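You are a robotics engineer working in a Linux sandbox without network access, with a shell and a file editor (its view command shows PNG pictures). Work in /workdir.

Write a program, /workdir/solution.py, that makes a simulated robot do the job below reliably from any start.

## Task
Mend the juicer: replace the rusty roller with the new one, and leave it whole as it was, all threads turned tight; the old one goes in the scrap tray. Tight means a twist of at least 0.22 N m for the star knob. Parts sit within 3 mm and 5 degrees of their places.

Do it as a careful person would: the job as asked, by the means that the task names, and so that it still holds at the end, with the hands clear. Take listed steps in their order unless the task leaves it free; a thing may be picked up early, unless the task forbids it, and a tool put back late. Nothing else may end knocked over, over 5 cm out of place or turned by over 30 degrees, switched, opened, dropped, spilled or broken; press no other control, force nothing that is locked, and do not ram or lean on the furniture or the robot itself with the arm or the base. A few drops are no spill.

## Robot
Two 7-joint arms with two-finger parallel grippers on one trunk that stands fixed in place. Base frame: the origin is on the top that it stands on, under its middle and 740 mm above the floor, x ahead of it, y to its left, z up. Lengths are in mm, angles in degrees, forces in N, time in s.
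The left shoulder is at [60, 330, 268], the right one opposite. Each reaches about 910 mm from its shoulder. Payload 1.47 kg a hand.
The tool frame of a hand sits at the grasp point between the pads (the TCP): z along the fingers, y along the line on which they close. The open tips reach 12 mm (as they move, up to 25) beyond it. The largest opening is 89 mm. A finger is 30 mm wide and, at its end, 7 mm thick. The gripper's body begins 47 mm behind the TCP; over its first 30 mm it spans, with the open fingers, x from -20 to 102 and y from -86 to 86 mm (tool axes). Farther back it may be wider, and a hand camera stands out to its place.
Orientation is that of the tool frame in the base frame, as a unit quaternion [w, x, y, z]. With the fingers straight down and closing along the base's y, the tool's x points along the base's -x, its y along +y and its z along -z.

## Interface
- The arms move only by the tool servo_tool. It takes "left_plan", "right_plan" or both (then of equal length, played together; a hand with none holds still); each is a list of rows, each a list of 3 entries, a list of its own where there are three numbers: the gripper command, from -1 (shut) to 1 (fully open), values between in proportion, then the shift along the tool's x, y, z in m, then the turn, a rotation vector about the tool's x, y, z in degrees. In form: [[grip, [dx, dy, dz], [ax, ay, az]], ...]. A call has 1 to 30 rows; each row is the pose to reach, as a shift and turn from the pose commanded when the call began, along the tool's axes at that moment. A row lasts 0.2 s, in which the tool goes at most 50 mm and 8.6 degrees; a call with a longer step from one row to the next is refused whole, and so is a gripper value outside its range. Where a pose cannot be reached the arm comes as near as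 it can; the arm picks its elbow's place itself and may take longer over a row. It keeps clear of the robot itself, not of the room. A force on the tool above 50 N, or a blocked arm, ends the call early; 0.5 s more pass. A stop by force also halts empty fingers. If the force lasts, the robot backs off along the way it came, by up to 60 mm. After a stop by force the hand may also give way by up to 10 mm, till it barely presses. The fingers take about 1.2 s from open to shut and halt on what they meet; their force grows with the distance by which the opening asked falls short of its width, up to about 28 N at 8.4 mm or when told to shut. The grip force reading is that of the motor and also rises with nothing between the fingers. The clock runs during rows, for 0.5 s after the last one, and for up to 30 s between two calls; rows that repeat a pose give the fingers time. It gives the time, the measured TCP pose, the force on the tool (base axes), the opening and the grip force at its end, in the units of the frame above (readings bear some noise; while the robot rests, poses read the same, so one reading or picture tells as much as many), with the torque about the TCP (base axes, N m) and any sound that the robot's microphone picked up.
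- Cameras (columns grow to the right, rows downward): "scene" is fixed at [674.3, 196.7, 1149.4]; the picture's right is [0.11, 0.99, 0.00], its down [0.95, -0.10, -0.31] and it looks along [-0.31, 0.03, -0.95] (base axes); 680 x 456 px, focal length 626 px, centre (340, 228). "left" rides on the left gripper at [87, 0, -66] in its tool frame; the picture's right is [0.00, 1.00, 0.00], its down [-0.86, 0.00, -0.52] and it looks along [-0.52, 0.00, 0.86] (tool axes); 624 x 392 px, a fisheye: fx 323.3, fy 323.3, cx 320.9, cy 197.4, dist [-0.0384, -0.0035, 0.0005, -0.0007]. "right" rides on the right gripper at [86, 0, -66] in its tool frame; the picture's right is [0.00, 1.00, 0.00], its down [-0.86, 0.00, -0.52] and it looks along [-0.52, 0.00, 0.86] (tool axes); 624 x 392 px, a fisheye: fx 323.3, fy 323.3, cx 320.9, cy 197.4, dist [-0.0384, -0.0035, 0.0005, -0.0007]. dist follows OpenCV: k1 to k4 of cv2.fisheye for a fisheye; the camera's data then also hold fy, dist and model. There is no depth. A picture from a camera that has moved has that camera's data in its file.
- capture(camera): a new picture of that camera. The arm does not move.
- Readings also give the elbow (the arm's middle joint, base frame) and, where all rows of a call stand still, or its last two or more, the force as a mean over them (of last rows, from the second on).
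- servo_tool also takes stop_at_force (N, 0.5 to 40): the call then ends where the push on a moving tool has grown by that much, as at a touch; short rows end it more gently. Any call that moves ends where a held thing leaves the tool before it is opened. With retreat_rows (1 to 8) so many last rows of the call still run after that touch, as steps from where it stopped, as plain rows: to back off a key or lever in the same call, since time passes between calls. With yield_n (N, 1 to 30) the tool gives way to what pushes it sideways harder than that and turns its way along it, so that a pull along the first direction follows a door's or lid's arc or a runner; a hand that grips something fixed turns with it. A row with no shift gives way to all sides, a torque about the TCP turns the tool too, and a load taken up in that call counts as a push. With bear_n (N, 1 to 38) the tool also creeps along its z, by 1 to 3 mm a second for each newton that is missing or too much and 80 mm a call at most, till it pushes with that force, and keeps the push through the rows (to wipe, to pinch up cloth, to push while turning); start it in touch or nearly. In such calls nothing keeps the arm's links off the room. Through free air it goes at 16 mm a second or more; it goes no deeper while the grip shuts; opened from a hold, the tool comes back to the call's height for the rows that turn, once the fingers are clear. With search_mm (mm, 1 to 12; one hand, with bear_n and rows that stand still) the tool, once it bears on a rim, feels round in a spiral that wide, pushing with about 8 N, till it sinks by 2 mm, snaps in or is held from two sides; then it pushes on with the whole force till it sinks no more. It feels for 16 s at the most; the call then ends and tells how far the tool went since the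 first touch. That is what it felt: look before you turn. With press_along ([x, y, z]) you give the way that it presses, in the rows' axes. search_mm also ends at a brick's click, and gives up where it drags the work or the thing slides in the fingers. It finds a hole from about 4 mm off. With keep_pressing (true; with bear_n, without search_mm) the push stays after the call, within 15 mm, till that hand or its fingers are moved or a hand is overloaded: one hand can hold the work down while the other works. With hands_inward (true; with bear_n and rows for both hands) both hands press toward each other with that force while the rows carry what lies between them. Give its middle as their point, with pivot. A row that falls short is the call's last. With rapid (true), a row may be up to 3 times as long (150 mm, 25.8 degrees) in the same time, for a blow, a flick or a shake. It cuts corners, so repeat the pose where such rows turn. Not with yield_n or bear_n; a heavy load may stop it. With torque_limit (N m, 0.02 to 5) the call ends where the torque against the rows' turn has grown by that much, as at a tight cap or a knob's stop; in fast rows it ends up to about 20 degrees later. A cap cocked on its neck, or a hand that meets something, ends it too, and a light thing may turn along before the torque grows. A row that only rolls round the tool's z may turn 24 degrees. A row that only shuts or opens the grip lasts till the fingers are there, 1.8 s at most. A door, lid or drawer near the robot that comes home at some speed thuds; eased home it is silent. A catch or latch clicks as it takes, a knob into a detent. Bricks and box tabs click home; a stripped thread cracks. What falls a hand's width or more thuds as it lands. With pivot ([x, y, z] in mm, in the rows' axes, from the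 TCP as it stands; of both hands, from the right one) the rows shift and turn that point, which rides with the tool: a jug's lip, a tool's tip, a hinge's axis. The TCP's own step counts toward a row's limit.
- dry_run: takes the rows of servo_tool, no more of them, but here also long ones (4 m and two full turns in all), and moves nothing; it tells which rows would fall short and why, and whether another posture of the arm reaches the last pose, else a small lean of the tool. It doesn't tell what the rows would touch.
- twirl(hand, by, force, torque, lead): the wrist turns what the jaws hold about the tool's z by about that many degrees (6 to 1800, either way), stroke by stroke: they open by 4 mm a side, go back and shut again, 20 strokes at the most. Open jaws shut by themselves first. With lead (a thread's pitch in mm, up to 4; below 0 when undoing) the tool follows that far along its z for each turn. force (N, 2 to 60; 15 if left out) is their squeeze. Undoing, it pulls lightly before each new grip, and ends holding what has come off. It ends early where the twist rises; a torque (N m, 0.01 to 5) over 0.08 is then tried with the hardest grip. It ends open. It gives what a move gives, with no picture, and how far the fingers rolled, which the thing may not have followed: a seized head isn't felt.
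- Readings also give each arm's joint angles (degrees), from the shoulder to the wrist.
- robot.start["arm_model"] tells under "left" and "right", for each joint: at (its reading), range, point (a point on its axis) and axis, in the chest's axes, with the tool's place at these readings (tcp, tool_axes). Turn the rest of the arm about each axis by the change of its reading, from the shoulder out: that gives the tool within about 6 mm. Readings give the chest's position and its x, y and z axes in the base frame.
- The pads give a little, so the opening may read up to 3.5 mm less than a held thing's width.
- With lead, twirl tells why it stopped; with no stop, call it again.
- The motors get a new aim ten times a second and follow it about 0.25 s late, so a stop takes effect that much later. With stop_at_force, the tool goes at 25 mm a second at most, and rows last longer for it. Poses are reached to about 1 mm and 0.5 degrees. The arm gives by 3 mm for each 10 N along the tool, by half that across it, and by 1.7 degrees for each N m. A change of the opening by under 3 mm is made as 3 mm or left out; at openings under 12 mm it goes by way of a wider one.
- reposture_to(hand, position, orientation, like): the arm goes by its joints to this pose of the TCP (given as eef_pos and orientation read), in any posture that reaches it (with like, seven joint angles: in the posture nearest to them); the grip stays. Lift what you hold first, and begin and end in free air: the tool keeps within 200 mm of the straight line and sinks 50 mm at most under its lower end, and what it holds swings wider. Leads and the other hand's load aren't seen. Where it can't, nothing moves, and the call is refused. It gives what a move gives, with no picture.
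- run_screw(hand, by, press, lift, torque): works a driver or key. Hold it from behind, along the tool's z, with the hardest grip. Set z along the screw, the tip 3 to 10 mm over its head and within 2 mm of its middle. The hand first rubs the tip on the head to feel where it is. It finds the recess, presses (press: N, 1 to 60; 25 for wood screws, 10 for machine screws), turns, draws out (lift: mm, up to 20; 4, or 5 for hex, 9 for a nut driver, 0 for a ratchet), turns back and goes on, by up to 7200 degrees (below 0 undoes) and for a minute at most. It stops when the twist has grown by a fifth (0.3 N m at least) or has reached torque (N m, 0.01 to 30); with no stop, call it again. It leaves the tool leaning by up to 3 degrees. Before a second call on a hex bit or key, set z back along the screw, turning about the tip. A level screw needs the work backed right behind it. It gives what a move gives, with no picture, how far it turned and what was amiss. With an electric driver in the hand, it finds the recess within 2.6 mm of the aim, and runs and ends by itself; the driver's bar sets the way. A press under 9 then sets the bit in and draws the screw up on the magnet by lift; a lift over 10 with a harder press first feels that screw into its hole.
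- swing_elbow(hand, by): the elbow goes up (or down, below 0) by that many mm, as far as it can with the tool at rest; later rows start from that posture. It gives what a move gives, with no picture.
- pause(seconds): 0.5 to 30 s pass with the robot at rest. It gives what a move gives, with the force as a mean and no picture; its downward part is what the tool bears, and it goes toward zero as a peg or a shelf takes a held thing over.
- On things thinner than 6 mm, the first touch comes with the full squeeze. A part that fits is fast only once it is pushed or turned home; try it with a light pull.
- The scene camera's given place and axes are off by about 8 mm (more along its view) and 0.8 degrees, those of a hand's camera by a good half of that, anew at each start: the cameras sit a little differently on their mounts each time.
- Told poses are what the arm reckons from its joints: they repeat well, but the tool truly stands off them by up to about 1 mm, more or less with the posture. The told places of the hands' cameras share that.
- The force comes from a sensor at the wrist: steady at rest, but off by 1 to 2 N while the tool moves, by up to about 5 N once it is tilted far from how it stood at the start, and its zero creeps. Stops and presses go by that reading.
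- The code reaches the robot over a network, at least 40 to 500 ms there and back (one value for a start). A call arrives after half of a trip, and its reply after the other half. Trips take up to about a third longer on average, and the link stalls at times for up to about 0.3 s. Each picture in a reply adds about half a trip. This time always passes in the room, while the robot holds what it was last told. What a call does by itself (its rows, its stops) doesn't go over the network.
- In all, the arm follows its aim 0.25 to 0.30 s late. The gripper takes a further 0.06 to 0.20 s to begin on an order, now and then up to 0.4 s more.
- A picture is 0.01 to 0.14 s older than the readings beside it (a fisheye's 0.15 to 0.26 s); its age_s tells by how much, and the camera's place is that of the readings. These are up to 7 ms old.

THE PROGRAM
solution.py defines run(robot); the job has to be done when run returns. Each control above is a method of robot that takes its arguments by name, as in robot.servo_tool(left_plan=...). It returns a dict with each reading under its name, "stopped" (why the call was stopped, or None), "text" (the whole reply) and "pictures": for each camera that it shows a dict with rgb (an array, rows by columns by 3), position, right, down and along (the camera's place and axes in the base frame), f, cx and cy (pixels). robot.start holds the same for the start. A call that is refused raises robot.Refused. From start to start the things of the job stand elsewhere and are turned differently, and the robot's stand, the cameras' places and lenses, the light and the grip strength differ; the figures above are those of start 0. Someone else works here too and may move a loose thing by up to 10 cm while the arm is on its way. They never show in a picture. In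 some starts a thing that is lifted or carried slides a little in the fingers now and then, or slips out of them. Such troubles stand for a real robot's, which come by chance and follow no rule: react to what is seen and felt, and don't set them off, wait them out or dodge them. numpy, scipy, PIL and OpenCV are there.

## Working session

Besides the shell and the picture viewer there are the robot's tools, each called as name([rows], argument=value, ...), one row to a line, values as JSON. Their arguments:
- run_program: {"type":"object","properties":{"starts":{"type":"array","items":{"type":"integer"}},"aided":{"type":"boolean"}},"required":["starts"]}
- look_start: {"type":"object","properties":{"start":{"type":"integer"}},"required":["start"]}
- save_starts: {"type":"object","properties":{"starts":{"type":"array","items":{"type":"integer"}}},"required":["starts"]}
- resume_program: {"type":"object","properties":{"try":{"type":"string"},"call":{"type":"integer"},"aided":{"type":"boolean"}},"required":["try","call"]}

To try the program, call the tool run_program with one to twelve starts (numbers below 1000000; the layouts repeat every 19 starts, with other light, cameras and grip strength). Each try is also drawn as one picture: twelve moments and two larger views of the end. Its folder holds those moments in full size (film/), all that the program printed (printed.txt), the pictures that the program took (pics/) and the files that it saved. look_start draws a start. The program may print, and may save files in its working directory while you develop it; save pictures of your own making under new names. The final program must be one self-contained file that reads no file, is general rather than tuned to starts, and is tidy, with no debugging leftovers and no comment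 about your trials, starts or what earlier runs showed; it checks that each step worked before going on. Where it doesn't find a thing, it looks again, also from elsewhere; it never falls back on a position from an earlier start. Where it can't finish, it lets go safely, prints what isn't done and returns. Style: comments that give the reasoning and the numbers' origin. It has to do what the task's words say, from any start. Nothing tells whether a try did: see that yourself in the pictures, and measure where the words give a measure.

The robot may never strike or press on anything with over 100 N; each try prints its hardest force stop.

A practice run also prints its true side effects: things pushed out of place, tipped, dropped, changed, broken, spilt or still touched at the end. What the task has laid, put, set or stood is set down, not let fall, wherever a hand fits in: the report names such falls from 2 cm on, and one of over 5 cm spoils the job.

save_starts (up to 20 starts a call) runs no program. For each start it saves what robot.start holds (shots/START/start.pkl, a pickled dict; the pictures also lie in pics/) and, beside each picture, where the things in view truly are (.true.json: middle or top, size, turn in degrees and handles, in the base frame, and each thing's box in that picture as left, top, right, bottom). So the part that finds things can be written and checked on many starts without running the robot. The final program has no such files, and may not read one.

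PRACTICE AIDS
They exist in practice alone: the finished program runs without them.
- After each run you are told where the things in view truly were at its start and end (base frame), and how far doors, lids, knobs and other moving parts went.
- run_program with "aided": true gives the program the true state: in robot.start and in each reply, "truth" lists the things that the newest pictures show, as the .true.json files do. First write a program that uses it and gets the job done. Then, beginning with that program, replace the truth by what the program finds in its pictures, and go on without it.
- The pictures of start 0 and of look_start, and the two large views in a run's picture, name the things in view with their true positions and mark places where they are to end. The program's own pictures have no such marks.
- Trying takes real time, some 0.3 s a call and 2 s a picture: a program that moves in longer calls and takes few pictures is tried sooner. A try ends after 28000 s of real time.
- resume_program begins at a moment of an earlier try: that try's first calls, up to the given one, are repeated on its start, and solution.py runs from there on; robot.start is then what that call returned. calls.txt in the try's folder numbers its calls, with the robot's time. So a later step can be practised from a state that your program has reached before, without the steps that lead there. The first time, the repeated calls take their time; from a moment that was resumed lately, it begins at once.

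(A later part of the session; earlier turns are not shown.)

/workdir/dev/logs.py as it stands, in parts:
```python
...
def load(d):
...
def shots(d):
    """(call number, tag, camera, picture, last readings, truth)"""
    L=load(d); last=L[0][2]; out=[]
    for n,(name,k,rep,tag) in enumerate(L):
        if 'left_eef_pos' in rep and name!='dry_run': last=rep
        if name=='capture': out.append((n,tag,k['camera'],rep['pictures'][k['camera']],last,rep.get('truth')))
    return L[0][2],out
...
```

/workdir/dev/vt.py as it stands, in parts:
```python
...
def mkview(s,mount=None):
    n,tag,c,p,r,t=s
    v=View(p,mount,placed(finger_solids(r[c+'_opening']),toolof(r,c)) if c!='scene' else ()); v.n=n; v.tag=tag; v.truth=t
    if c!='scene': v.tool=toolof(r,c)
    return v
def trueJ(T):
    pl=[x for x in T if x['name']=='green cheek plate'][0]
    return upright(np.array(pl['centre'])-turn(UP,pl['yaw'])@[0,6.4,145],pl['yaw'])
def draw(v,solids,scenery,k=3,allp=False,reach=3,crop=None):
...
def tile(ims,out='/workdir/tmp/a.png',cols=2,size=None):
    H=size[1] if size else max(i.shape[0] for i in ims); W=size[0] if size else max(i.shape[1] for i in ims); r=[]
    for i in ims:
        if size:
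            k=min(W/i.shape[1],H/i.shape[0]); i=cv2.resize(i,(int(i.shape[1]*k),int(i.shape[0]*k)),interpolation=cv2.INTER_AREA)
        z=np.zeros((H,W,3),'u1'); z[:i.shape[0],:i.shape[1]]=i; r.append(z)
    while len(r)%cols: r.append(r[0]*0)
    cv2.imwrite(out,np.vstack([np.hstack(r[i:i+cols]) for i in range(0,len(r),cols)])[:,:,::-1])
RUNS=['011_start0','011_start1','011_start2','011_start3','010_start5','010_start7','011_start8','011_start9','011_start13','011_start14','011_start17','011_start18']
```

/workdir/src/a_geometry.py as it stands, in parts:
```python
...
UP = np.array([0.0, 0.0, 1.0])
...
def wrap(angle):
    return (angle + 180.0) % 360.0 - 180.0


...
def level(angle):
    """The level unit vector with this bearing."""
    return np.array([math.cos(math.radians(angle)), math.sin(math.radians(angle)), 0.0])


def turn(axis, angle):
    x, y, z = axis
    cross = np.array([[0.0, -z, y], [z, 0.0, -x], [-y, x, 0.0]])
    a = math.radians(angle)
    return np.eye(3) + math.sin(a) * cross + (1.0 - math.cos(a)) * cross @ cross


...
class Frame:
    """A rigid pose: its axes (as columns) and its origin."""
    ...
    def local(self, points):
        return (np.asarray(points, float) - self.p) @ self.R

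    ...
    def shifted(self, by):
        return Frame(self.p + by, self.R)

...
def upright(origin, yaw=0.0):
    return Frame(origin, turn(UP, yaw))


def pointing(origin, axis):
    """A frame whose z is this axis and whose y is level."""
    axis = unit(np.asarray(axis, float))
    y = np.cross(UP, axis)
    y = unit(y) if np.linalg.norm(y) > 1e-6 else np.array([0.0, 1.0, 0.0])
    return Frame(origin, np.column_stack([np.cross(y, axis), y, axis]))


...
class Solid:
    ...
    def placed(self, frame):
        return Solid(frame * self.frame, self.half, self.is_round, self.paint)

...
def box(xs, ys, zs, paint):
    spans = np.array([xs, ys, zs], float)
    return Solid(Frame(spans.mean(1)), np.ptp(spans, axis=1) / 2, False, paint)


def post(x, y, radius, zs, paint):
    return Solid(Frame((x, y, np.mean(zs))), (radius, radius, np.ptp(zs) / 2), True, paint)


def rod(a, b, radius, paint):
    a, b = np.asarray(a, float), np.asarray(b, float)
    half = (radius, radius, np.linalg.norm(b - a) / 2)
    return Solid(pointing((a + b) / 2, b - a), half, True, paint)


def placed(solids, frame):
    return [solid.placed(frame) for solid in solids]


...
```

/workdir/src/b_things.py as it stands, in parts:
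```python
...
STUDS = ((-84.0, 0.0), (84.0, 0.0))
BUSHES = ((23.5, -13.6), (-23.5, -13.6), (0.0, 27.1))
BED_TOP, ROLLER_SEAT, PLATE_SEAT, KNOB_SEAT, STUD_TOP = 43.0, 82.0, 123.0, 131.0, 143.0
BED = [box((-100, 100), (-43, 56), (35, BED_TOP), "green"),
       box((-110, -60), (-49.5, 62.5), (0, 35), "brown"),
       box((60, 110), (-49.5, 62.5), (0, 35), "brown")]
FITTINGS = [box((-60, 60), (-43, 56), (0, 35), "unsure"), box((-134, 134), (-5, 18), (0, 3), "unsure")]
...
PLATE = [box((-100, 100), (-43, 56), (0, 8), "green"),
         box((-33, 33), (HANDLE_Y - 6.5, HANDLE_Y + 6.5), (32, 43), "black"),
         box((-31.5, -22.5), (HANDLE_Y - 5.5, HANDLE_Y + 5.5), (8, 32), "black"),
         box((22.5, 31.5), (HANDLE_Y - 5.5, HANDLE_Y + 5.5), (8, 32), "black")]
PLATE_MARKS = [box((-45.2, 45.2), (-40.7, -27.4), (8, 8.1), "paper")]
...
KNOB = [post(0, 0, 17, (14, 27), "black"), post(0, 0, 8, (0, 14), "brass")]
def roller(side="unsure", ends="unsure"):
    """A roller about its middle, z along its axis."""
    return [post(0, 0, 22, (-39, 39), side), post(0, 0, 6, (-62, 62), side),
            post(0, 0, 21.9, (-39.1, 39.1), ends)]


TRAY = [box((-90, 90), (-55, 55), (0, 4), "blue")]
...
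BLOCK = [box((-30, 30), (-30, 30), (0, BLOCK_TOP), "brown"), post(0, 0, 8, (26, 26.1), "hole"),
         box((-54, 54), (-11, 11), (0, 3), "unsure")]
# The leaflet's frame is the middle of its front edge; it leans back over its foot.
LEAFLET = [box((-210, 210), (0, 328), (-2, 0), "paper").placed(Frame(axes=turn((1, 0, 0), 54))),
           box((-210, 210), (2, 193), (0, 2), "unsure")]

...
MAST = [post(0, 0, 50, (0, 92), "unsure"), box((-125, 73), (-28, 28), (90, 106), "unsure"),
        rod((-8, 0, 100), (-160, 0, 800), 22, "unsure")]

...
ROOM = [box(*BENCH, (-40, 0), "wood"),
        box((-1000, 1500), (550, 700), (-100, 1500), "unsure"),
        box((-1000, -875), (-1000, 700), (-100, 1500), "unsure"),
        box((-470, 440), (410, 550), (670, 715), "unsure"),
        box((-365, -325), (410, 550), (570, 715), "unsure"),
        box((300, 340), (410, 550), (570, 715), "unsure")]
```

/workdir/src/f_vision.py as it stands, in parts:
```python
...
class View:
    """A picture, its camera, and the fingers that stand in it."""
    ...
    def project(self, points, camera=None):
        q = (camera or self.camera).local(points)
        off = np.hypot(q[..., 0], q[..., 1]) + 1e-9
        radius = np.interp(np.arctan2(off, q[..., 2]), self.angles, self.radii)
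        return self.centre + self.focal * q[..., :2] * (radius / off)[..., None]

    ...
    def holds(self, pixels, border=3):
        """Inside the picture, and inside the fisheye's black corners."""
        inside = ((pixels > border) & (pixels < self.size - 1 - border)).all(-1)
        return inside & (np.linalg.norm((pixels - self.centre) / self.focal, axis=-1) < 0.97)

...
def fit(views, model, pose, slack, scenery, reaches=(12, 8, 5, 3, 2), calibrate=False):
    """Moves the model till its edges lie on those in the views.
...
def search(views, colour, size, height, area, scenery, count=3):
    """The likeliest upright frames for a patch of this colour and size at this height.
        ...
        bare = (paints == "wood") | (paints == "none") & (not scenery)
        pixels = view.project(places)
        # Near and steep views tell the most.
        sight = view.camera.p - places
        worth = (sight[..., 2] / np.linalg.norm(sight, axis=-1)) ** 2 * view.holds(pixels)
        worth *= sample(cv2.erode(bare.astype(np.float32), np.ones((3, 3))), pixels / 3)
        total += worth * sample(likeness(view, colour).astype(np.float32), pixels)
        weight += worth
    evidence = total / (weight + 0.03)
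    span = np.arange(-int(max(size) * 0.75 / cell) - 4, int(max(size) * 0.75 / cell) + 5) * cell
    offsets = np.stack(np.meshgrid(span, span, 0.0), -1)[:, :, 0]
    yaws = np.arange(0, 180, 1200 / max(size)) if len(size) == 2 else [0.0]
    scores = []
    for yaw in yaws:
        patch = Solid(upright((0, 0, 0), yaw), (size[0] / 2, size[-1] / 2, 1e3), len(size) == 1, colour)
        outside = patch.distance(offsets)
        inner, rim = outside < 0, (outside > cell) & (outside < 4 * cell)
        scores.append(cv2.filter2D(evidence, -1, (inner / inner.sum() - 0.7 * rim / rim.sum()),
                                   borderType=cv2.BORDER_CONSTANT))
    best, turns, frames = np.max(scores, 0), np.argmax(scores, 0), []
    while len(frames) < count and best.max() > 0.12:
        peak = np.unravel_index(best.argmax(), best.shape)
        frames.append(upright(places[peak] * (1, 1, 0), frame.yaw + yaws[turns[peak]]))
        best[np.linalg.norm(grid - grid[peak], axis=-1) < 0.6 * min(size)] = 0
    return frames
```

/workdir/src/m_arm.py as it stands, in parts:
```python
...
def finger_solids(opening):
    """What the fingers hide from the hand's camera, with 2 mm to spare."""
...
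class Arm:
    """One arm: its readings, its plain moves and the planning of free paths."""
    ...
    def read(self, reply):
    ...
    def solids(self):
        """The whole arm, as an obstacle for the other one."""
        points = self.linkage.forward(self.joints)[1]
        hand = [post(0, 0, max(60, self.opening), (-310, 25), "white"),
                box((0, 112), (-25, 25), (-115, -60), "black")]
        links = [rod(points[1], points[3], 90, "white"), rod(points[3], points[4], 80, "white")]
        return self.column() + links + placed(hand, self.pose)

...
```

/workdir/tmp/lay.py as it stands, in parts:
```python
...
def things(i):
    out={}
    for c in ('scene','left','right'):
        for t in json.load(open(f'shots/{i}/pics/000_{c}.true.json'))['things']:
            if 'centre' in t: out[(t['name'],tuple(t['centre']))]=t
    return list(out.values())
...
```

View /workdir/tmp/a.png

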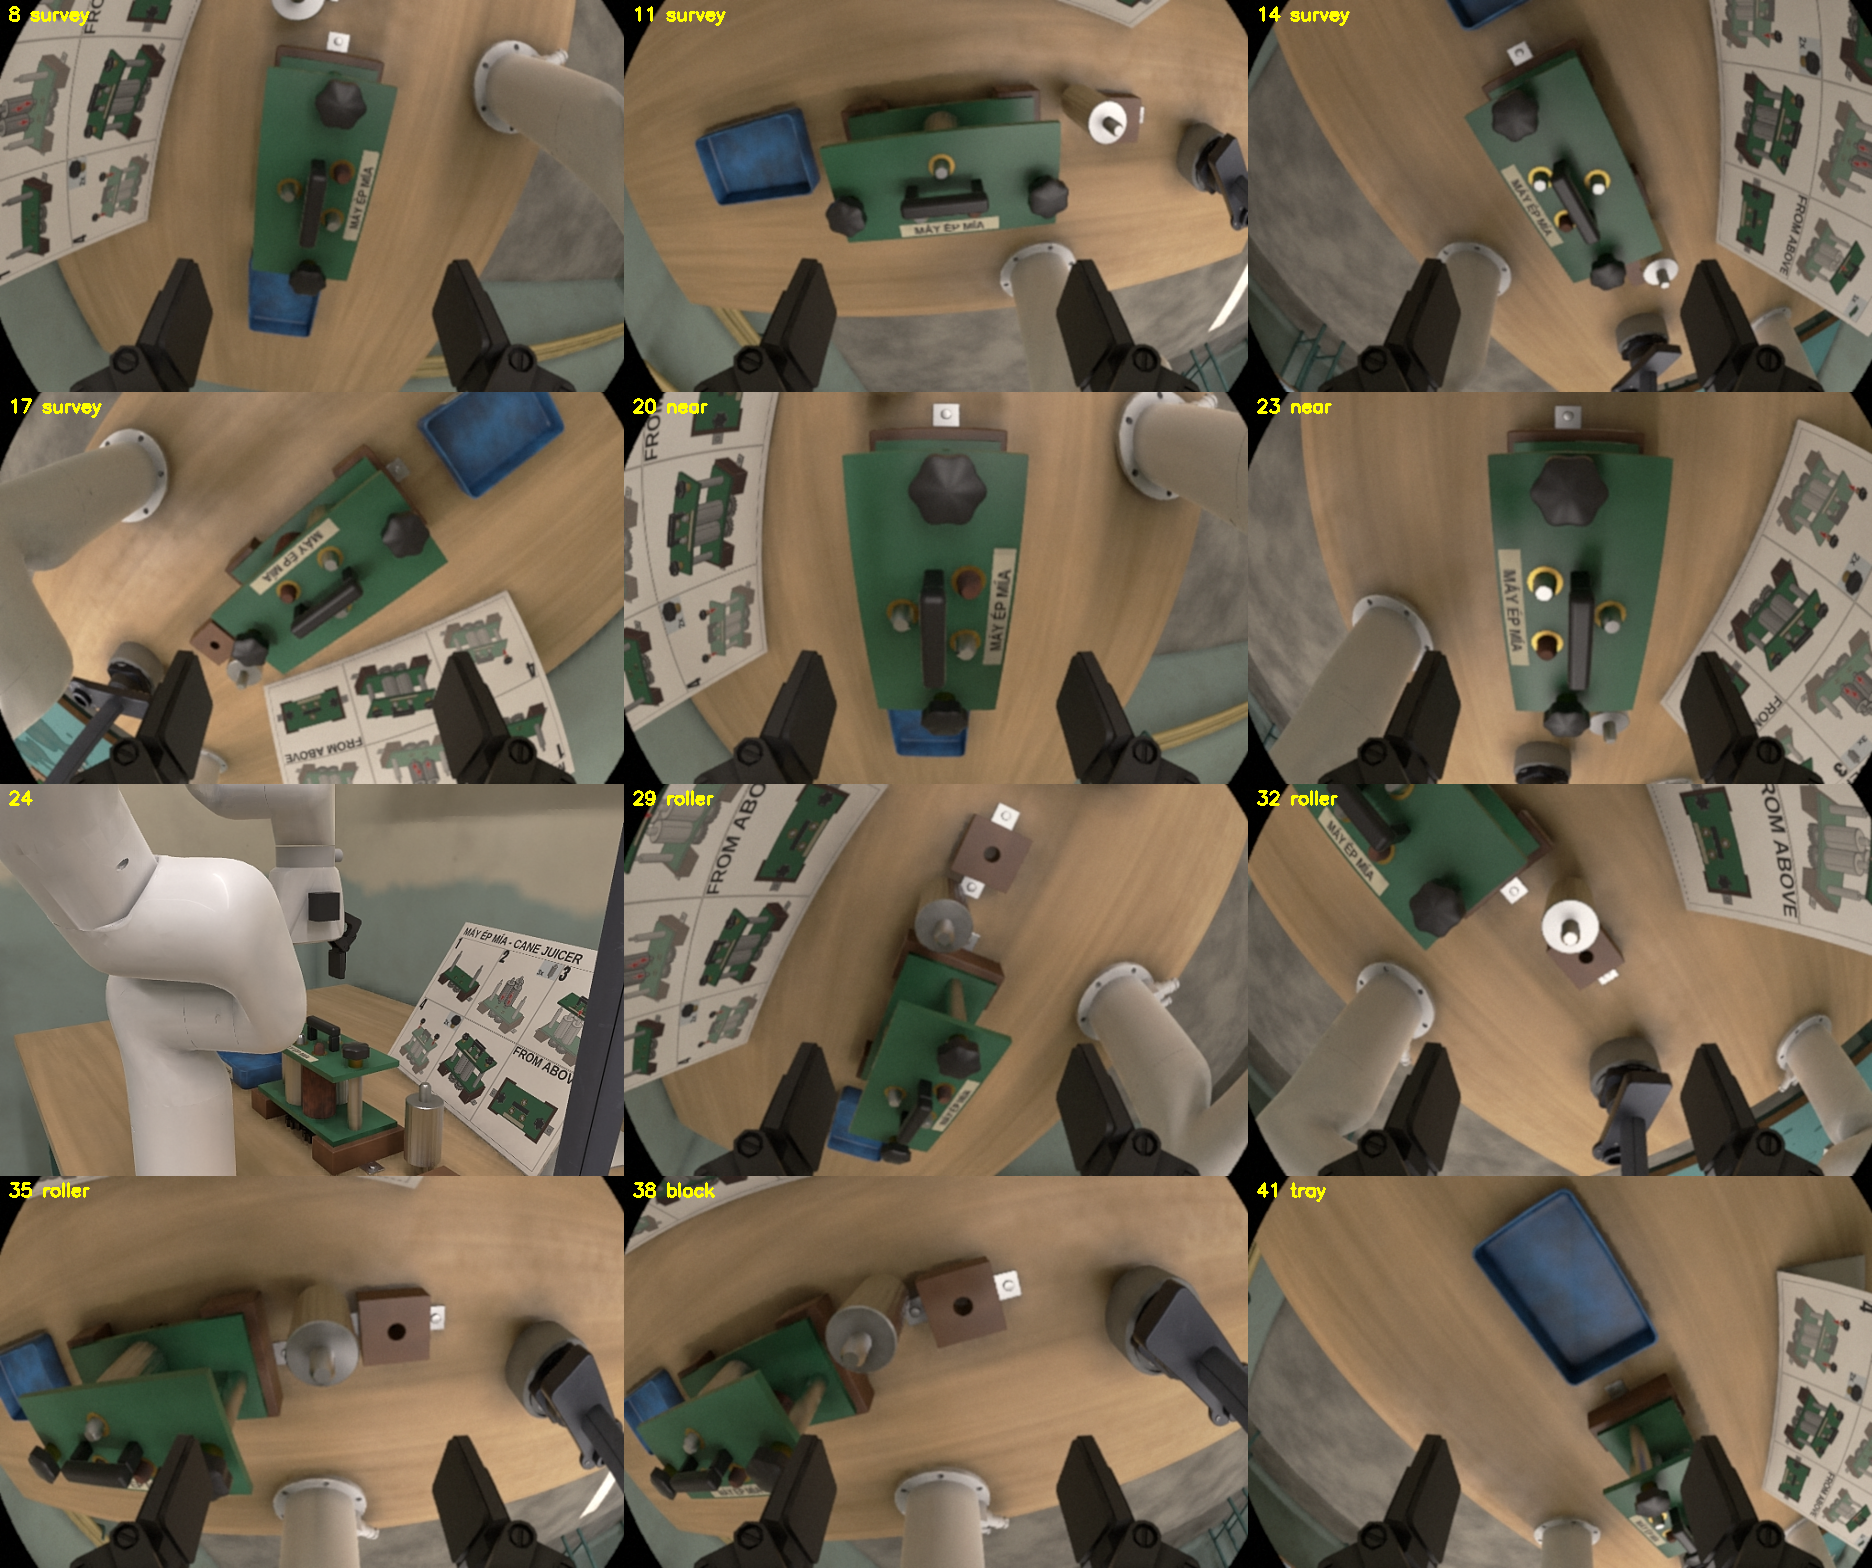

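```bash
cd /workdir && python3 - <<'E'
import re
p='src/b_things.py'; s=open(p).read()
s=s.replace('''LEAFLET = [box((-210, 210), (0, 328), (-2, 0), "paper").placed(Frame(axes=turn((1, 0, 0), 54))),
           box((-210, 210), (2, 193), (0, 2), "unsure")]''','''LEAFLET = [box((-210, 210), (0, 297), (-2, 0), "paper").placed(Frame(axes=turn((1, 0, 0), 63))),
           box((-210, 210), (2, 193), (0, 2), "unsure"), box((-210, 210), (135, 193), (0, 200), "unsure")]''')
s=s.replace("rod((-8, 0, 100), (-160, 0, 800), 22,","rod((-8, 0, 100), (-190, 0, 800), 24,")
open(p,'w').write(s)
E
cat > tmp/c1.py <<'E'
exec(open('/workdir/dev/vt.py').read())
import pickle,os
from lay import things
os.chdir('/workdir')
WHOLE=BED+placed(PLATE+PLATE_MARKS,Frame((0,0,PLATE_SEAT)))
EXTRA=FITTINGS+[s for x,y in STUDS for s in placed(KNOB,Frame((x,y,KNOB_SEAT)))]+[s for x,y in BUSHES for s in placed(roller(),Frame((x,y,ROLLER_SEAT)))]
class R: pass
ims=[]
for i in sorted(int(p.split('/')[1]) for p in glob.glob('shots/*')):
    S=pickle.load(open(f'shots/{i}/start.pkl','rb')); r=R(); r.start=S
    arms=[Arm(r,h) for h in('left','right')]
    J=trueJ(things(i))
    views=[View(S['pictures']['scene'])]+[View(S['pictures'][a.hand],None,placed(finger_solids(a.opening),a.pose)) for a in arms]
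    scen=[s for a in arms for s in a.solids()]
    t0=time.time()
    found=search(views,'green',(200,99),131,(Frame(),(0,900),(-800,800)),[])
    out=[]
    for F in found[:1]:
        for flip in(0,180):
            P=F*upright((0,0,0),flip)*Frame((0,-6.5,0))
            best=[]
            for v in views:
                if not v.holds(v.project(P((0,0,131)))): continue
                Q,sh=fit([v],WHOLE+EXTRA,P,(30,30,0,0,0,10),[box((-2000,2000),(-2000,2000),(-40,0),'wood')],reaches=(16,12,8,5,3,2))
                best.append(f'{J.local(Q.p)[:2].round()} {wrap(Q.yaw-J.yaw):.0f} {sh:.2f}')
            out.append(f'[{J.local(P.p)[:2].round()} {wrap(P.yaw-J.yaw):.0f}] '+'; '.join(best))
    print(i,len(found),' || '.join(out),f'{time.time()-t0:.1f}s')
E
python3 tmp/c1.py
```

```text
0 3 [[ 5. 26.] 9] [5. 7.] 1 0.84; [2. 6.] 1 0.30 || [[ 3. 39.] -171] [ 5. 21.] -179 0.51; [ 5. 35.] -169 0.09 0.4s
1 3 [[-12.   5.] 177] [-16.  -6.] -179 0.38; [ 3. 11.] 179 0.37; [7. 1.] -180 0.34 || [[-12.  -8.] -3] [-17. -18.] -0 0.57; [ 2. -2.] -1 0.66; [  7. -11.] 0 0.61 0.5s
2 3 [[ 3. 24.] -177] [10. 26.] -180 0.53; [ 4. 13.] -180 0.38; [ 2. 14.] 180 0.27 || [[ 4. 11.] 3] [10. 13.] -0 0.79; [4. 0.] 0 0.75; [2. 1.] -0 0.64 0.5s
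3 3 [[-9.  7.] 3] [-7.  2.] -0 0.83; [-5. -7.] 0 0.47; [-11.  -0.] 0 0.68 || [[-10.  20.] -177] [-7. 15.] 180 0.47; [-6.  6.] 180 0.28; [-11.  13.] -180 0.43 0.5s
4 3 [[-3. 24.] 177] [-7. 28.] 179 0.53; [-16.  18.] 179 0.15; [-7. 11.] 180 0.49 || [[-3. 11.] -3] [-7. 15.] -1 0.85; [-17.   8.] -1 0.34; [-7. -2.] -0 0.85 0.5s
5 3 [[1. 2.] -177] [-29.  24.] 179 0.40; [ 4. 12.] 180 0.19; [ 1. 11.] 180 0.47 || [[  2. -11.] 3] [-30.  11.] -1 0.48; [ 3. -1.] -0 0.32; [ 1. -2.] -1 0.80 0.5s
6 3 [[-7. 20.] 177] [-45.  26.] 180 0.47; [-7. 15.] -180 0.30 || [[-8.  7.] -3] [-45.  13.] -0 0.72; [-7.  2.] 0 0.48 0.4s
7 3 [[-3. 13.] -177] [10. 16.] 180 0.42; [-4. 15.] 179 0.31 || [[-3.  0.] 3] [15.  5.] -1 0.63; [-5.  4.] 0 0.50 0.4s
8 3 [[2. 2.] 177] [-10.   4.] -179 0.43; [-4. 16.] 180 0.19; [-1.  8.] 179 0.31 || [[  1. -11.] -3] [-8. -8.] 1 0.72; [-4.  5.] -1 0.49; [-2. -5.] -1 0.62 0.5s
9 3 [[-3. 15.] 177] [-12.  18.] 180 0.51; [ 3. 13.] -179 0.26; [-1. 13.] -180 0.56 || [[-3.  2.] -3] [-13.   5.] -0 0.77; [ 4. -0.] 1 0.51; [-1.  0.] 0 0.84 0.5s
10 3 [[11. 11.] 171] [12.  8.] 179 0.29; [3. 6.] 179 0.25; [ 0. 12.] 179 0.44 || [[ 9. -2.] -9] [14. -6.] -1 0.48; [ 2. -8.] -1 0.47; [-0. -1.] -1 0.82 0.5s
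11 3 [[-3. -2.] -177] [-6. -4.] 180 0.43; [1. 4.] 180 0.26; [3. 7.] -180 0.40 || [[ -3. -15.] 3] [ -5. -17.] 0 0.80; [ 1. -9.] -0 0.40; [ 3. -6.] 0 0.74 0.5s
12 3 [[12. 24.] -177] [ 9. 31.] 179 0.49; [ 5. 16.] -179 0.37; [ 5. 12.] 180 0.24 || [[12. 11.] 3] [10. 18.] -0 0.82; [5. 2.] 0 0.68; [4. 0.] -0 0.43 0.5s
13 3 [[ 3. 16.] -177] [-9.  7.] -179 0.51; [-2. 14.] 179 0.40; [ 3. 18.] 180 0.42 || [[4. 3.] 3] [-10.  -6.] 1 0.77; [-2.  1.] -1 0.74; [3. 5.] -0 0.62 0.5s
14 3 [[10. 11.] -177] [6. 8.] 180 0.45; [-0. 11.] 180 0.34 || [[11. -2.] 3] [ 7. -6.] -0 0.74; [-1. -2.] -0 0.68 0.4s
15 3 [[-4. 22.] -171] [19. 31.] -179 0.45; [2. 8.] 179 0.36; [-6.  5.] -180 0.26 || [[-2.  9.] 9] [18. 18.] 1 0.69; [ 2. -5.] -1 0.66; [-6. -9.] -0 0.52 0.5s
16 3 [[ 5. 31.] -177] [ 8. 32.] 180 0.42; [1. 8.] 179 0.43; [17. 34.] -167 0.20 || [[ 6. 18.] 3] [ 8. 19.] -0 0.69; [ 1. -5.] -1 0.73 0.4s
17 3 [[-6. -2.] -177] [-9.  2.] -180 0.37; [-2. 11.] 180 0.21; [2. 2.] 180 0.27 || [[ -5. -15.] 3] [-10. -11.] 0 0.63; [-5. -3.] 0 0.36; [  1. -12.] -0 0.64 0.5s
18 3 [[-3. 22.] -177] [-3. 14.] -180 0.50; [ 5. 18.] -180 0.32 || [[-3.  9.] 3] [-3.  1.] -0 0.83; [4. 5.] -0 0.60 0.4s
19 3 [[-1.  4.] -3] [ -2. -17.] 0 0.88; [-2.  3.] -1 0.51 || [[-0. 17.] 177] [-2. -4.] -180 0.61; [-1. 16.] 179 0.25 0.4s
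23 3 [[11. 11.] 177] [ 1. 12.] 179 0.45; [-8. 11.] -176 0.13; [ 3. 13.] 180 0.46 || [[10. -2.] -3] [ 1. -1.] -1 0.79; [-10.   5.] -0 0.44; [3. 1.] -0 0.88 0.5s
24 3 [[-3.  6.] -177] [-28.  -0.] -179 0.36; [-8.  8.] -175 0.10; [ 0. 11.] 180 0.46 || [[-3. -7.] 3] [-29. -12.] 1 0.40; [-8.  5.] 0 0.31; [ 0. -2.] -0 0.77 0.5s
26 3 [[ 5. 22.] -177] [ 6. 10.] -179 0.47; [ 6. 20.] -179 0.32; [ 2. 15.] -178 0.24 || [[6. 9.] 3] [ 7. -1.] 0 0.65; [6. 6.] 1 0.59; [2. 1.] 0 0.42 0.5s
27 3 [[-11.  15.] 177] [-14.  23.] -180 0.51; [-5. 11.] 178 0.17; [-3.  9.] -180 0.27 || [[-12.   2.] -3] [-14.   9.] 0 0.74; [-6. -2.] -2 0.43; [-3. -4.] 0 0.70 0.5s
28 3 [[-3.  6.] 177] [10.  5.] -180 0.51; [ 1. -2.] -180 0.13; [-3. 10.] 179 0.33 || [[-3. -7.] -3] [14. -8.] 0 0.70; [  2. -16.] 0 0.41; [-4. -4.] -1 0.58 0.5s
36 3 [[-1. 20.] -177] [-1.  9.] -179 0.35; [-0. 15.] 180 0.44; [-3. 17.] 180 0.28 || [[-1.  7.] 3] [-2. -4.] 1 0.66; [-0.  3.] 0 0.77; [-3.  4.] -0 0.47 0.5s
43 3 [[-3.  6.] -177] [ 9. 17.] 179 0.53; [-5.  8.] -180 0.48 || [[-3. -7.] 3] [10.  4.] -1 0.78; [-5. -4.] 0 0.80 0.4s
62 3 [[-11.  15.] 177] [-10.  20.] 180 0.42; [ 1. 12.] -175 0.10; [-2. 13.] -180 0.35 || [[-12.   2.] -3] [-11.   7.] -0 0.63; [-2.  0.] 0 0.71 0.4s
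```

```bash
cd /workdir && cat > tmp/c2.py <<'E'
exec(open('/workdir/dev/vt.py').read())
import pickle,os
os.chdir('/workdir')
cal=pickle.load(open('/workdir/tmp/cal.pkl','rb'))
WHOLE=BED+placed(PLATE+PLATE_MARKS,Frame((0,0,PLATE_SEAT)))
EXTRA=FITTINGS+[s for x,y in STUDS for s in placed(KNOB,Frame((x,y,KNOB_SEAT)))]+[s for x,y in BUSHES for s in placed(roller(),Frame((x,y,ROLLER_SEAT)))]
def rollerF(t): return Frame(t['centre'],turn(UP,t['yaw'])@turn((1,0,0),t['tilt']))
cols=[post(60,y,r_,z,'white') for y in(330,-330) for r_,z in((64,(0,10)),(50,(0,200)),(60,(170,330)))]
def setup(d,tags=('survey','near')):
    st,S=shots(d); M=Frame(*cal[d][2:]); J=Frame(*cal[d][:2])
    T=st['truth']+[t for s in S for t in s[5]]
    V=[mkview(s,M) for s in S if s[1] in tags]
    lf=[x for x in T if x['name']=='leaflet'][0]; L=upright(np.array(lf['centre'])*(1,1,0),lf['yaw'])*Frame((0,-96.5,0))
    r=rollerF([x for x in T if x['name']=='roller' and abs(x['centre'][2]-82)>3][0])
    scen=placed(ROOM+WHOLE+EXTRA,J)+MAST+cols
    return J,V,L,r,scen
if __name__=='__main__':
  for d in RUNS:
    J,V,L,r,scen=setup(d); t0=time.time()
    area=(J,(-500,500),(-320,500)); s=d[4:]
    for F in search(V,'blue',(180,110),20,area,scen)[:1]:
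        Q,sh=fit(V,TRAY,F,(15,15,0,0,0,8),scen); s+=f' tray {J.local(F.p)[:2].round()}->{J.local(Q.p)[:2].round(1)} {wrap(Q.yaw-J.yaw):.0f} {sh:.2f}'
    scen+=placed(TRAY,Q)
    for F in search(V,'grey',(420,50),45,area,scen)[:1]:
        if F.local(J.p)[1]>0: F=F*upright((0,0,0),180)
        F=F*Frame((0,-23,0))
        Q,sh=fit(V,LEAFLET,F,(40,30,0,0,0,6),scen,(24,16,12,8,5,3,2)); s+=f' leaf {L.local(F.p)[:2].round()} {wrap(F.yaw-L.yaw):.0f}->{L.local(Q.p)[:2].round(1)} {wrap(Q.yaw-L.yaw):.0f} {sh:.2f}'
    scen+=placed(LEAFLET,Q)
    for F in search(V,'rust',(60,60),26,area,scen)[:2]:
        Q,sh=fit(V,BLOCK,F,(10,10,0,0,0,8),scen); s+=f' block {J.local(F.p)[:2].round()}->{J.local(Q.p)[:2].round(1)} {wrap(Q.yaw-J.yaw):.0f} {sh:.2f}'
    print(s,f'{time.time()-t0:.1f}')
E
python3 tmp/c2.py
```

```text
start0 tray [-266.   24.]->[-262.1   21.5] -0 0.62 leaf [ -1. -30.] 1->[-2.3  3.2] -0 0.94 block [209.  10.]->[219.5  19.8] 1 0.90 block [171.  10.]->[160.7  12.8] 1 0.13 1.4
start1 tray [-266.   17.]->[-262.2   20. ] 1 0.62 leaf [-75. 211.] 5->[-80.6 196.5] 4 0.12 block [209.  25.]->[220.4  19.9] 0 0.80 block [171.  25.]->[160.6  25.5] -0 0.12 1.5
start2 tray [-266.   17.]->[-262.5   20.7] 1 0.56 leaf [ -7. -24.] -3->[0.7 3.8] 0 0.84 block [209.  25.]->[220.5  20.2] -0 0.63 block [171.  29.]->[160.3  29.4] -0 0.08 1.5
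start3 tray [-266.   24.]->[-262.3   22. ] -0 0.52 leaf [ 62. 105.] 1->[37.5 78.2] -5 0.16 block [209.  17.]->[219.8  20. ] -0 0.98 1.4
start5 tray [-266.   17.]->[-261.8   21.6] 0 0.48 leaf [-15. -28.] -1->[-0.1 -0.1] -1 0.83 block [209.  21.]->[220.2  20.4] 0 0.90 1.5
start7 tray [-273.   17.]->[-262.4   20.8] 1 0.62 leaf [-136.  178.] 8->[-128.7  136.7] 1 0.10 block [213.  25.]->[220.   20.5] -0 0.84 block [250.  25.]->[241.   19.7] 145 0.09 1.6
start8 tray [-266.   24.]->[-261.7   22. ] -0 0.51 leaf [-249.  321.] -17->[-232.4  301.8] -16 0.14 block [209.  17.]->[220.   20.4] -0 0.90 1.4
start9 tray [-266.   17.]->[-261.7   21.8] 0 0.52 leaf [-10. -25.] -3->[-1.8  3.2] -1 0.83 block [209.  17.]->[220.1  20.3] 0 0.82 1.5
start13 tray [-266.   17.]->[-262.2   19. ] 1 0.48 leaf [ -2. -26.] 1->[-1.1  2.9] 0 0.73 1.3
start14 tray [-266.   17.]->[-262.3   21.5] 0 0.51 leaf [ -2. -27.] -1->[0.4 2.1] 0 0.80 block [209.  21.]->[219.8  20.4] 0 0.91 1.4
start17 tray [-266.   17.]->[-262.5   20.5] 1 0.61 leaf [ 11. 226.] -20->[ 23.2 189.6] -20 0.10 block [205.  29.]->[220.   20.3] -0 0.71 block [167.  25.]->[161.9  22.3] -0 0.27 1.5
start18 tray [-266.   17.]->[-262.7   20.5] 1 0.66 leaf [ -2. -24.] -1->[-2.2  3.4] -0 0.79 block [209.  25.]->[219.9  20. ] 0 0.81 block [171.  25.]->[183.3  19.6] 1 0.24 1.5
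```

```bash
cd /workdir && python3 - <<'E'
p='src/f_vision.py'; s=open(p).read()
s=s.replace('''    evidence = total / (weight + 0.03)
''','''    # What no view shows doesn't count for the patch, and counts half against its rim.
    within, around = total / (weight + 0.03), (total + 0.015) / (weight + 0.03)
''')
s=s.replace('''        scores.append(cv2.filter2D(evidence, -1, (inner / inner.sum() - 0.7 * rim / rim.sum()),
                                   borderType=cv2.BORDER_CONSTANT))
''','''        scores.append(cv2.filter2D(within, -1, inner / inner.sum())
                      - 0.7 * cv2.filter2D(around, -1, rim / rim.sum()))
''')
open(p,'w').write(s)
E
sed -i 's/F=F\*Frame((0,-23,0))/F=F/' tmp/c2.py; python3 tmp/c2.py
cat > tmp/c3.py <<'E'
exec(open('/workdir/tmp/c2.py').read().split("if __name__")[0])
for d in RUNS:
    J,V,L,r,scen=setup(d); t0=time.time()
    scen+=placed(TRAY,J*Frame((-260,20,0)))+placed(LEAFLET,L)+placed(BLOCK,J*Frame((220,20,0)))
    area=(J,(-500,500),(-320,500)); print(d,J.local(r.p).round())
    G=[('stand',roller('mirror','steel'),F.shifted(62*UP),(10,10,0,0,0,0)) for F in search(V,'grey',(44,),101,area,scen)]
    for F in search(V,'grey',(78,44),32,area,scen):
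        G.append(('lie',roller('steel','steel'),pointing(F.p+22*UP,F.R[:,0]),(0,12,12,15,0,0)))
        for sg in(-1,1): G.append(('lean',roller('steel','steel'),pointing(F.p+40*UP,F.R[:,0]*sg+0.7*UP),(12,12,12,15,15,0)))
    for n,m,P,sl in G:
        Q,sh=fit(V,m,P,sl,scen)
        print(f'    {n} {np.linalg.norm(P.p-r.p):.0f} -> {(Q.p-r.p).round(1)} {np.degrees(np.arccos(min(1,abs(Q.R[:,2]@r.R[:,2])))):.1f} {sh:.2f}')
    print(f'{time.time()-t0:.1f}')
E
python3 tmp/c3.py
```

```text
start0 tray [-266.   24.]->[-262.1   21.5] -0 0.62 leaf [ 2. -7.] 1->[-2.3  3.2] -0 0.94 block [209.  10.]->[219.5  19.8] 1 0.90 block [171.  10.]->[160.7  12.8] 1 0.13 1.7
start1 tray [-266.   17.]->[-262.2   20. ] 1 0.62 leaf [ 4. -4.] -1->[0.2 1.7] 0 0.76 block [209.  25.]->[220.4  19.9] 0 0.80 1.8
start2 tray [-266.   17.]->[-262.5   20.7] 1 0.56 leaf [-6. -1.] -3->[0.7 3.8] 0 0.84 block [209.  25.]->[220.5  20.2] -0 0.63 1.8
start3 tray [-266.   24.]->[-262.3   22. ] -0 0.52 leaf [ 7. -8.] -5->[1.  3.9] 0 0.79 block [209.  17.]->[219.8  20. ] -0 0.98 1.7
start5 tray [-266.   17.]->[-261.8   21.6] 0 0.48 leaf [-15.  -5.] -1->[-0.1 -0.1] -1 0.83 block [209.  21.]->[220.2  20.4] 0 0.90 1.7
start7 tray [-273.   17.]->[-262.4   20.8] 1 0.62 leaf [13. -5.] -1->[-1.2  3.1] 0 0.84 block [213.  25.]->[220.   20.5] -0 0.84 1.7
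start8 tray [-266.   24.]->[-261.7   22. ] -0 0.51 leaf [-6.  3.] -3->[-1.2  3.3] -0 0.64 block [209.  17.]->[220.   20.4] -0 0.90 1.7
start9 tray [-266.   17.]->[-261.7   21.8] 0 0.52 leaf [-9. -2.] -3->[-1.8  3.2] -1 0.83 block [209.  17.]->[220.1  20.3] 0 0.82 1.7
start13 tray [-266.   17.]->[-262.2   19. ] 1 0.48 leaf [-2. -3.] 1->[-1.1  2.9] 0 0.73 1.6
start14 tray [-266.   17.]->[-262.3   21.5] 0 0.51 leaf [-1. -4.] -1->[0.4 2.1] 0 0.80 block [209.  21.]->[219.8  20.4] 0 0.91 1.7
start17 tray [-266.   17.]->[-262.5   20.5] 1 0.61 leaf [-2. -4.] -0->[0.4 2.4] -0 0.77 block [205.  29.]->[220.   20.3] -0 0.71 1.7
start18 tray [-266.   17.]->[-262.7   20.5] 1 0.66 leaf [-2. -1.] -1->[-2.2  3.4] -0 0.79 block [209.  25.]->[219.9  20. ] 0 0.81 1.7
011_start0 [293. -33.  62.]
    stand 2 -> [-0.1 -0.2  0. ] 0.0 0.85
    stand 25 -> [-0. -0.  0.] 0.0 0.85
    lie 98 -> [ 64.9  84.6 -40. ] 90.0 0.12
    lean 92 -> [ 49.7  74.  -33. ] 72.7 0.13
    lean 92 -> [ 59.6  57.5 -18. ] 50.2 0.20
    lie 120 -> [ 79.7  87.8 -40. ] 90.0 0.15
    lean 115 -> [94.2 68.4 -0.1] 76.0 0.15
    lean 115 -> [ 77.5  71.3 -23.8] 58.3 0.20
    lie 80 -> [ 16.5  65.  -40. ] 90.0 0.12
    lean 73 -> [ 34.6  68.  -22.5] 48.2 0.24
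    lean 73 -> [ 15.8  61.8 -40. ] 59.7 0.14
1.2
011_start1 [ 209. -154.   62.]
    stand 2 -> [-1.8 -0.4  0. ] 0.0 0.83
    stand 29 -> [-2.  -0.5  0. ] 0.0 0.84
    stand 25 -> [-1.6 -0.4  0. ] 0.0 0.82
    lie 103 -> [-114.5    7.3  -40. ] 90.0 0.18
    lean 98 -> [-96.1  -4.1 -22.2] 70.4 0.20
    lean 98 -> [-98.9   1.3 -35.5] 79.5 0.14
    lie 298 -> [-167.1 -242.9  -40. ] 90.0 0.00
    lean 296 -> [-171.3 -259.1   -3.6] 62.3 0.00
    lean 296 -> [-165.3 -267.7  -20.5] 72.6 0.00
    lie 89 -> [-76.9  27.5 -40. ] 90.0 0.14
    lean 83 -> [-86.1  14.5   9.3] 62.6 0.17
    lean 83 -> [-82.2  19.3 -18.5] 51.7 0.29
1.3
011_start2 [319.  27.  62.]
    stand 288 -> [-270.6   93.5    0. ] 0.0 0.00
    stand 264 -> [-258.6   80.2    0. ] 0.0 0.00
    stand 255 -> [-250.3   87.8    0. ] 0.0 0.00
0.8
011_start3 [-20. 188.  62.]
    stand 1 -> [-0.6 -0.1  0. ] 0.0 0.62
    stand 437 -> [-283.2 -337.2    0. ] 0.0 0.00
    lie 61 -> [-54.    1.7 -40. ] 90.0 0.07
    lean 51 -> [-30.1   0.4   6.1] 49.6 0.22
    lean 51 -> [-47.9   1.5 -28.7] 42.8 0.09
    lie 75 -> [-11.8  81.3 -40. ] 90.0 0.10
    lean 68 -> [ -6.7  68.  -13.2] 53.3 0.10
    lean 68 -> [ -3.5  54.3 -17.1] 44.7 0.08
    lie 67 -> [-41.2  50.7 -40. ] 90.0 0.09
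    lean 58 -> [-29.7  48.7 -22.1] 54.1 0.11
    lean 58 -> [-23.7  46.  -18.7] 57.1 0.07
1.6
010_start5 [136.  40.  41.]
    stand 601 -> [-503.4  314.3   21. ] 53.0 0.00
    stand 26 -> [-18.8 -21.3  21. ] 53.0 0.09
    lie 21 -> [ -6.1  -3.8 -19. ] 82.2 0.14
    lean 9 -> [-0.6 -0.5  0.9] 81.3 0.25
    lean 9 -> [-4.9 -1.  -5.3] 65.0 0.14
    lie 41 -> [ 17.6 -31.4 -19. ] 71.3 0.08
    lean 36 -> [ 24.3 -28.7 -18.8] 89.2 0.12
    lean 36 -> [ 24.4 -30.3  -1. ] 55.6 0.06
1.3
010_start7 [217. 136.  22.]
    stand 61 -> [20.3 36.7 40. ] 90.0 0.05
    stand 77 -> [60.2 36.8 40. ] 90.0 0.04
    stand 230 -> [-139.3 -179.7   40. ] 90.0 0.05
    lie 3 -> [-0.7 -0.3  0. ] 1.0 0.43
    lean 18 -> [ -3.3 -16.6 -10.4] 12.7 0.23
    lean 18 -> [5.4 1.3 6.3] 17.1 0.36
    lie 24 -> [-11.9  13.1   0. ] 1.9 0.27
    lean 30 -> [-26.9  20.4  14.4] 25.7 0.14
    lean 30 -> [-5.  -8.3 -6.6] 12.8 0.35
    lie 30 -> [ 13.2 -16.6   0. ] 0.2 0.31
    lean 35 -> [ 13.1 -26.7  -8.9] 28.5 0.21
    lean 35 -> [ 33.1 -29.4  15.7] 24.1 0.12
1.6
011_start8 [224. 138.  22.]
    stand 59 -> [-40.4  22.6  40. ] 90.0 0.07
    stand 80 -> [-34.2  49.9  40. ] 90.0 0.04
    stand 86 -> [-72.7 -18.5  40. ] 90.0 0.08
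    lie 5 -> [-0.7  0.2  0. ] 0.5 0.54
    lean 19 -> [0.3 5.2 4.3] 19.1 0.46
    lean 19 -> [-0.8  0.4  0.3] 0.6 0.55
    lie 23 -> [-10.6  -9.6   0. ] 0.2 0.32
    lean 29 -> [-24.5 -21.6  24.3] 30.8 0.16
    lean 29 -> [-0.9  0.3  0.3] 0.6 0.55
    lie 31 -> [15.3 16.   0. ] 0.6 0.31
    lean 36 -> [15.4  9.7 -3.8] 27.4 0.25
    lean 36 -> [19.4 25.  17.5] 28.9 0.17
1.6
011_start9 [315. -49.  22.]
    stand 764 -> [-570.2  506.7   40. ] 90.0 0.00
    stand 69 -> [-41.7  33.2  40. ] 90.0 0.11
    stand 90 -> [-43.4  54.5  40. ] 90.0 0.08
    lie 10 -> [-2.4  0.3  0. ] 3.9 0.37
    lean 20 -> [  2.6 -20.8  14.8] 34.3 0.16
    lean 20 -> [  3.  -10.5  11.8] 34.6 0.30
    lie 18 -> [-2.7  1.2  0. ] 4.1 0.34
    lean 25 -> [ 7.8 -7.3  1.4] 47.7 0.22
    lean 25 -> [-13.8   5.8  22.3] 35.6 0.29
    lie 37 -> [-10.9 -33.8   0. ] 5.6 0.20
    lean 41 -> [  7.4 -38.7 -17.6] 21.7 0.40
    lean 41 -> [ 13.1 -17.6  11.6] 32.4 0.29
1.5
011_start13 [160.  44.  62.]
    stand 1 -> [-1.1 -1.1  0. ] 0.0 0.76
    stand 379 -> [-394.7  -32.3    0. ] 0.0 0.00
    stand 359 -> [-359.5    2.3    0. ] 0.0 0.00
    lie 101 -> [-48.4 -71.9 -40. ] 90.0 0.09
    lean 95 -> [-38.1 -74.9 -30.3] 60.7 0.13
    lean 95 -> [-52.8 -68.6 -23.7] 39.9 0.21
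1.0
011_start14 [  -7. -135.   62.]
    stand 2 -> [-1.  -0.8  0. ] 0.0 0.71
    stand 438 -> [-263.2  333.9    0. ] 0.0 0.00
    stand 423 -> [-252.9  357.     0. ] 0.0 0.00
    lie 73 -> [-33.3 -62.5 -40. ] 90.0 0.08
    lean 64 -> [-32.6 -47.8 -17.4] 67.3 0.09
    lean 64 -> [-22.1 -52.7 -34.5] 43.5 0.12
    lie 51 -> [-38.2   2.1 -40. ] 90.0 0.07
    lean 39 -> [-33.7   2.5 -27.6] 51.8 0.07
    lean 39 -> [-32.3  -2.7 -11.5] 59.2 0.12
    lie 70 -> [-52.4   1.1 -40. ] 90.0 0.05
    lean 61 -> [-53.9 -11.5  11.8] 53.8 0.06
    lean 61 -> [-51.1  -9.  -11.6] 46.1 0.13
1.6
011_start17 [165. -67.  22.]
    stand 275 -> [-268.2  -43.5   40. ] 90.0 0.00
    stand 316 -> [-298.2  -97.4   40. ] 90.0 0.00
    stand 332 -> [-341.2  -96.    40. ] 90.0 0.00
    lie 1 -> [4.3 1.7 0. ] 1.5 0.35
    lean 18 -> [-2.9 -0.9  6.5] 24.9 0.19
    lean 18 -> [ -5.9  -0.  -10. ] 17.1 0.28
    lie 27 -> [-1.2 18.5  0. ] 18.8 0.15
    lean 33 -> [-12.9  20.3  12.2] 40.3 0.17
    lean 33 -> [-1.8 17.   0.1] 19.5 0.23
    lie 28 -> [ 17.8 -17.2   0. ] 16.8 0.17
    lean 33 -> [  5.  -19.2 -10. ] 26.7 0.19
    lean 33 -> [  6.2 -19.8   5.4] 33.0 0.24
1.5
011_start18 [ -31. -122.   62.]
    stand 1 -> [ 0.6 -0.1  0. ] 0.0 0.64
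    stand 553 -> [-131.4 -542.3    0. ] 0.0 0.08
    stand 462 -> [-401.8 -323.2    0. ] 0.0 0.00
    lie 532 -> [-375.  -374.7  -40. ] 90.0 0.00
    lean 531 -> [-373.5 -396.5   -4.4] 52.7 0.00
    lean 531 -> [-374.1 -395.6   -4.8] 54.4 0.00
    lie 74 -> [ -6.5  79.  -40. ] 90.0 0.05
    lean 66 -> [-9.2 59.6 -7.3] 58.6 0.08
    lean 66 -> [-13.   62.1 -35.8] 56.1 0.13
    lie 50 -> [-27.5  10.4 -40. ] 90.0 0.04
    lean 38 -> [-30.4   5.3 -20.2] 45.0 0.07
    lean 38 -> [-9.4 12.1  8.5] 23.4 0.25
1.5
```

```bash
cd /workdir && cat > tmp/c4.py <<'E'
exec(open('/workdir/tmp/c2.py').read().split("if __name__")[0])
ims=[]
for d in ['010_start5','010_start7','011_start8','011_start9','011_start17','011_start2']:
    J,V,L,r,scen=setup(d,('roller','block'))
    scen+=placed(TRAY,J*Frame((-260,20,0)))+placed(LEAFLET,L)+placed(BLOCK,J*Frame((220,20,0)))
    if d=='010_start5':
        G=[fit(V,roller('steel','steel'),pointing(r.p,level(b)+0.75*UP),(5,5,5,15,15,0),scen) for b in range(0,360,30)]
        Q,sh=max(G,key=lambda g:g[1])
    else: Q,sh=fit(V,roller('steel' if d[-1]!='2' else 'mirror','steel'),r,(5,5,5,3,3,0),scen)
    print(d,J.local(Q.p),J.R.T@Q.R[:,2],sh)
    for v in V[:4]: ims.append(draw(v,placed(roller('steel' if d[-1]!='2' else 'mirror','steel'),Q),scen,4,crop=22))
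    while len(ims)%4: ims.append(ims[-1]*0)
tile(ims,cols=4,size=(440,330))
E
python3 tmp/c4.py
```

```text
010_start5 [137.49  38.81  42.54] [-0.81  0.    0.59] 0.44715447154471544
010_start7 [215.21 136.26  16.54] [-0.07 -1.    0.  ] 0.24648786717752236
011_start8 [222.73 137.97  21.38] [0. 1. 0.] 0.3424507658643326
011_start9 [314.34 -49.86  22.08] [-0.57  0.82 -0.01] 0.26152073732718895
011_start17 [164.56 -68.9   18.38] [ 0.33  0.94 -0.02] 0.3380102040816326
011_start2 [318.47  28.3   63.21] [ 0.01 -0.    1.  ] 0.595
```

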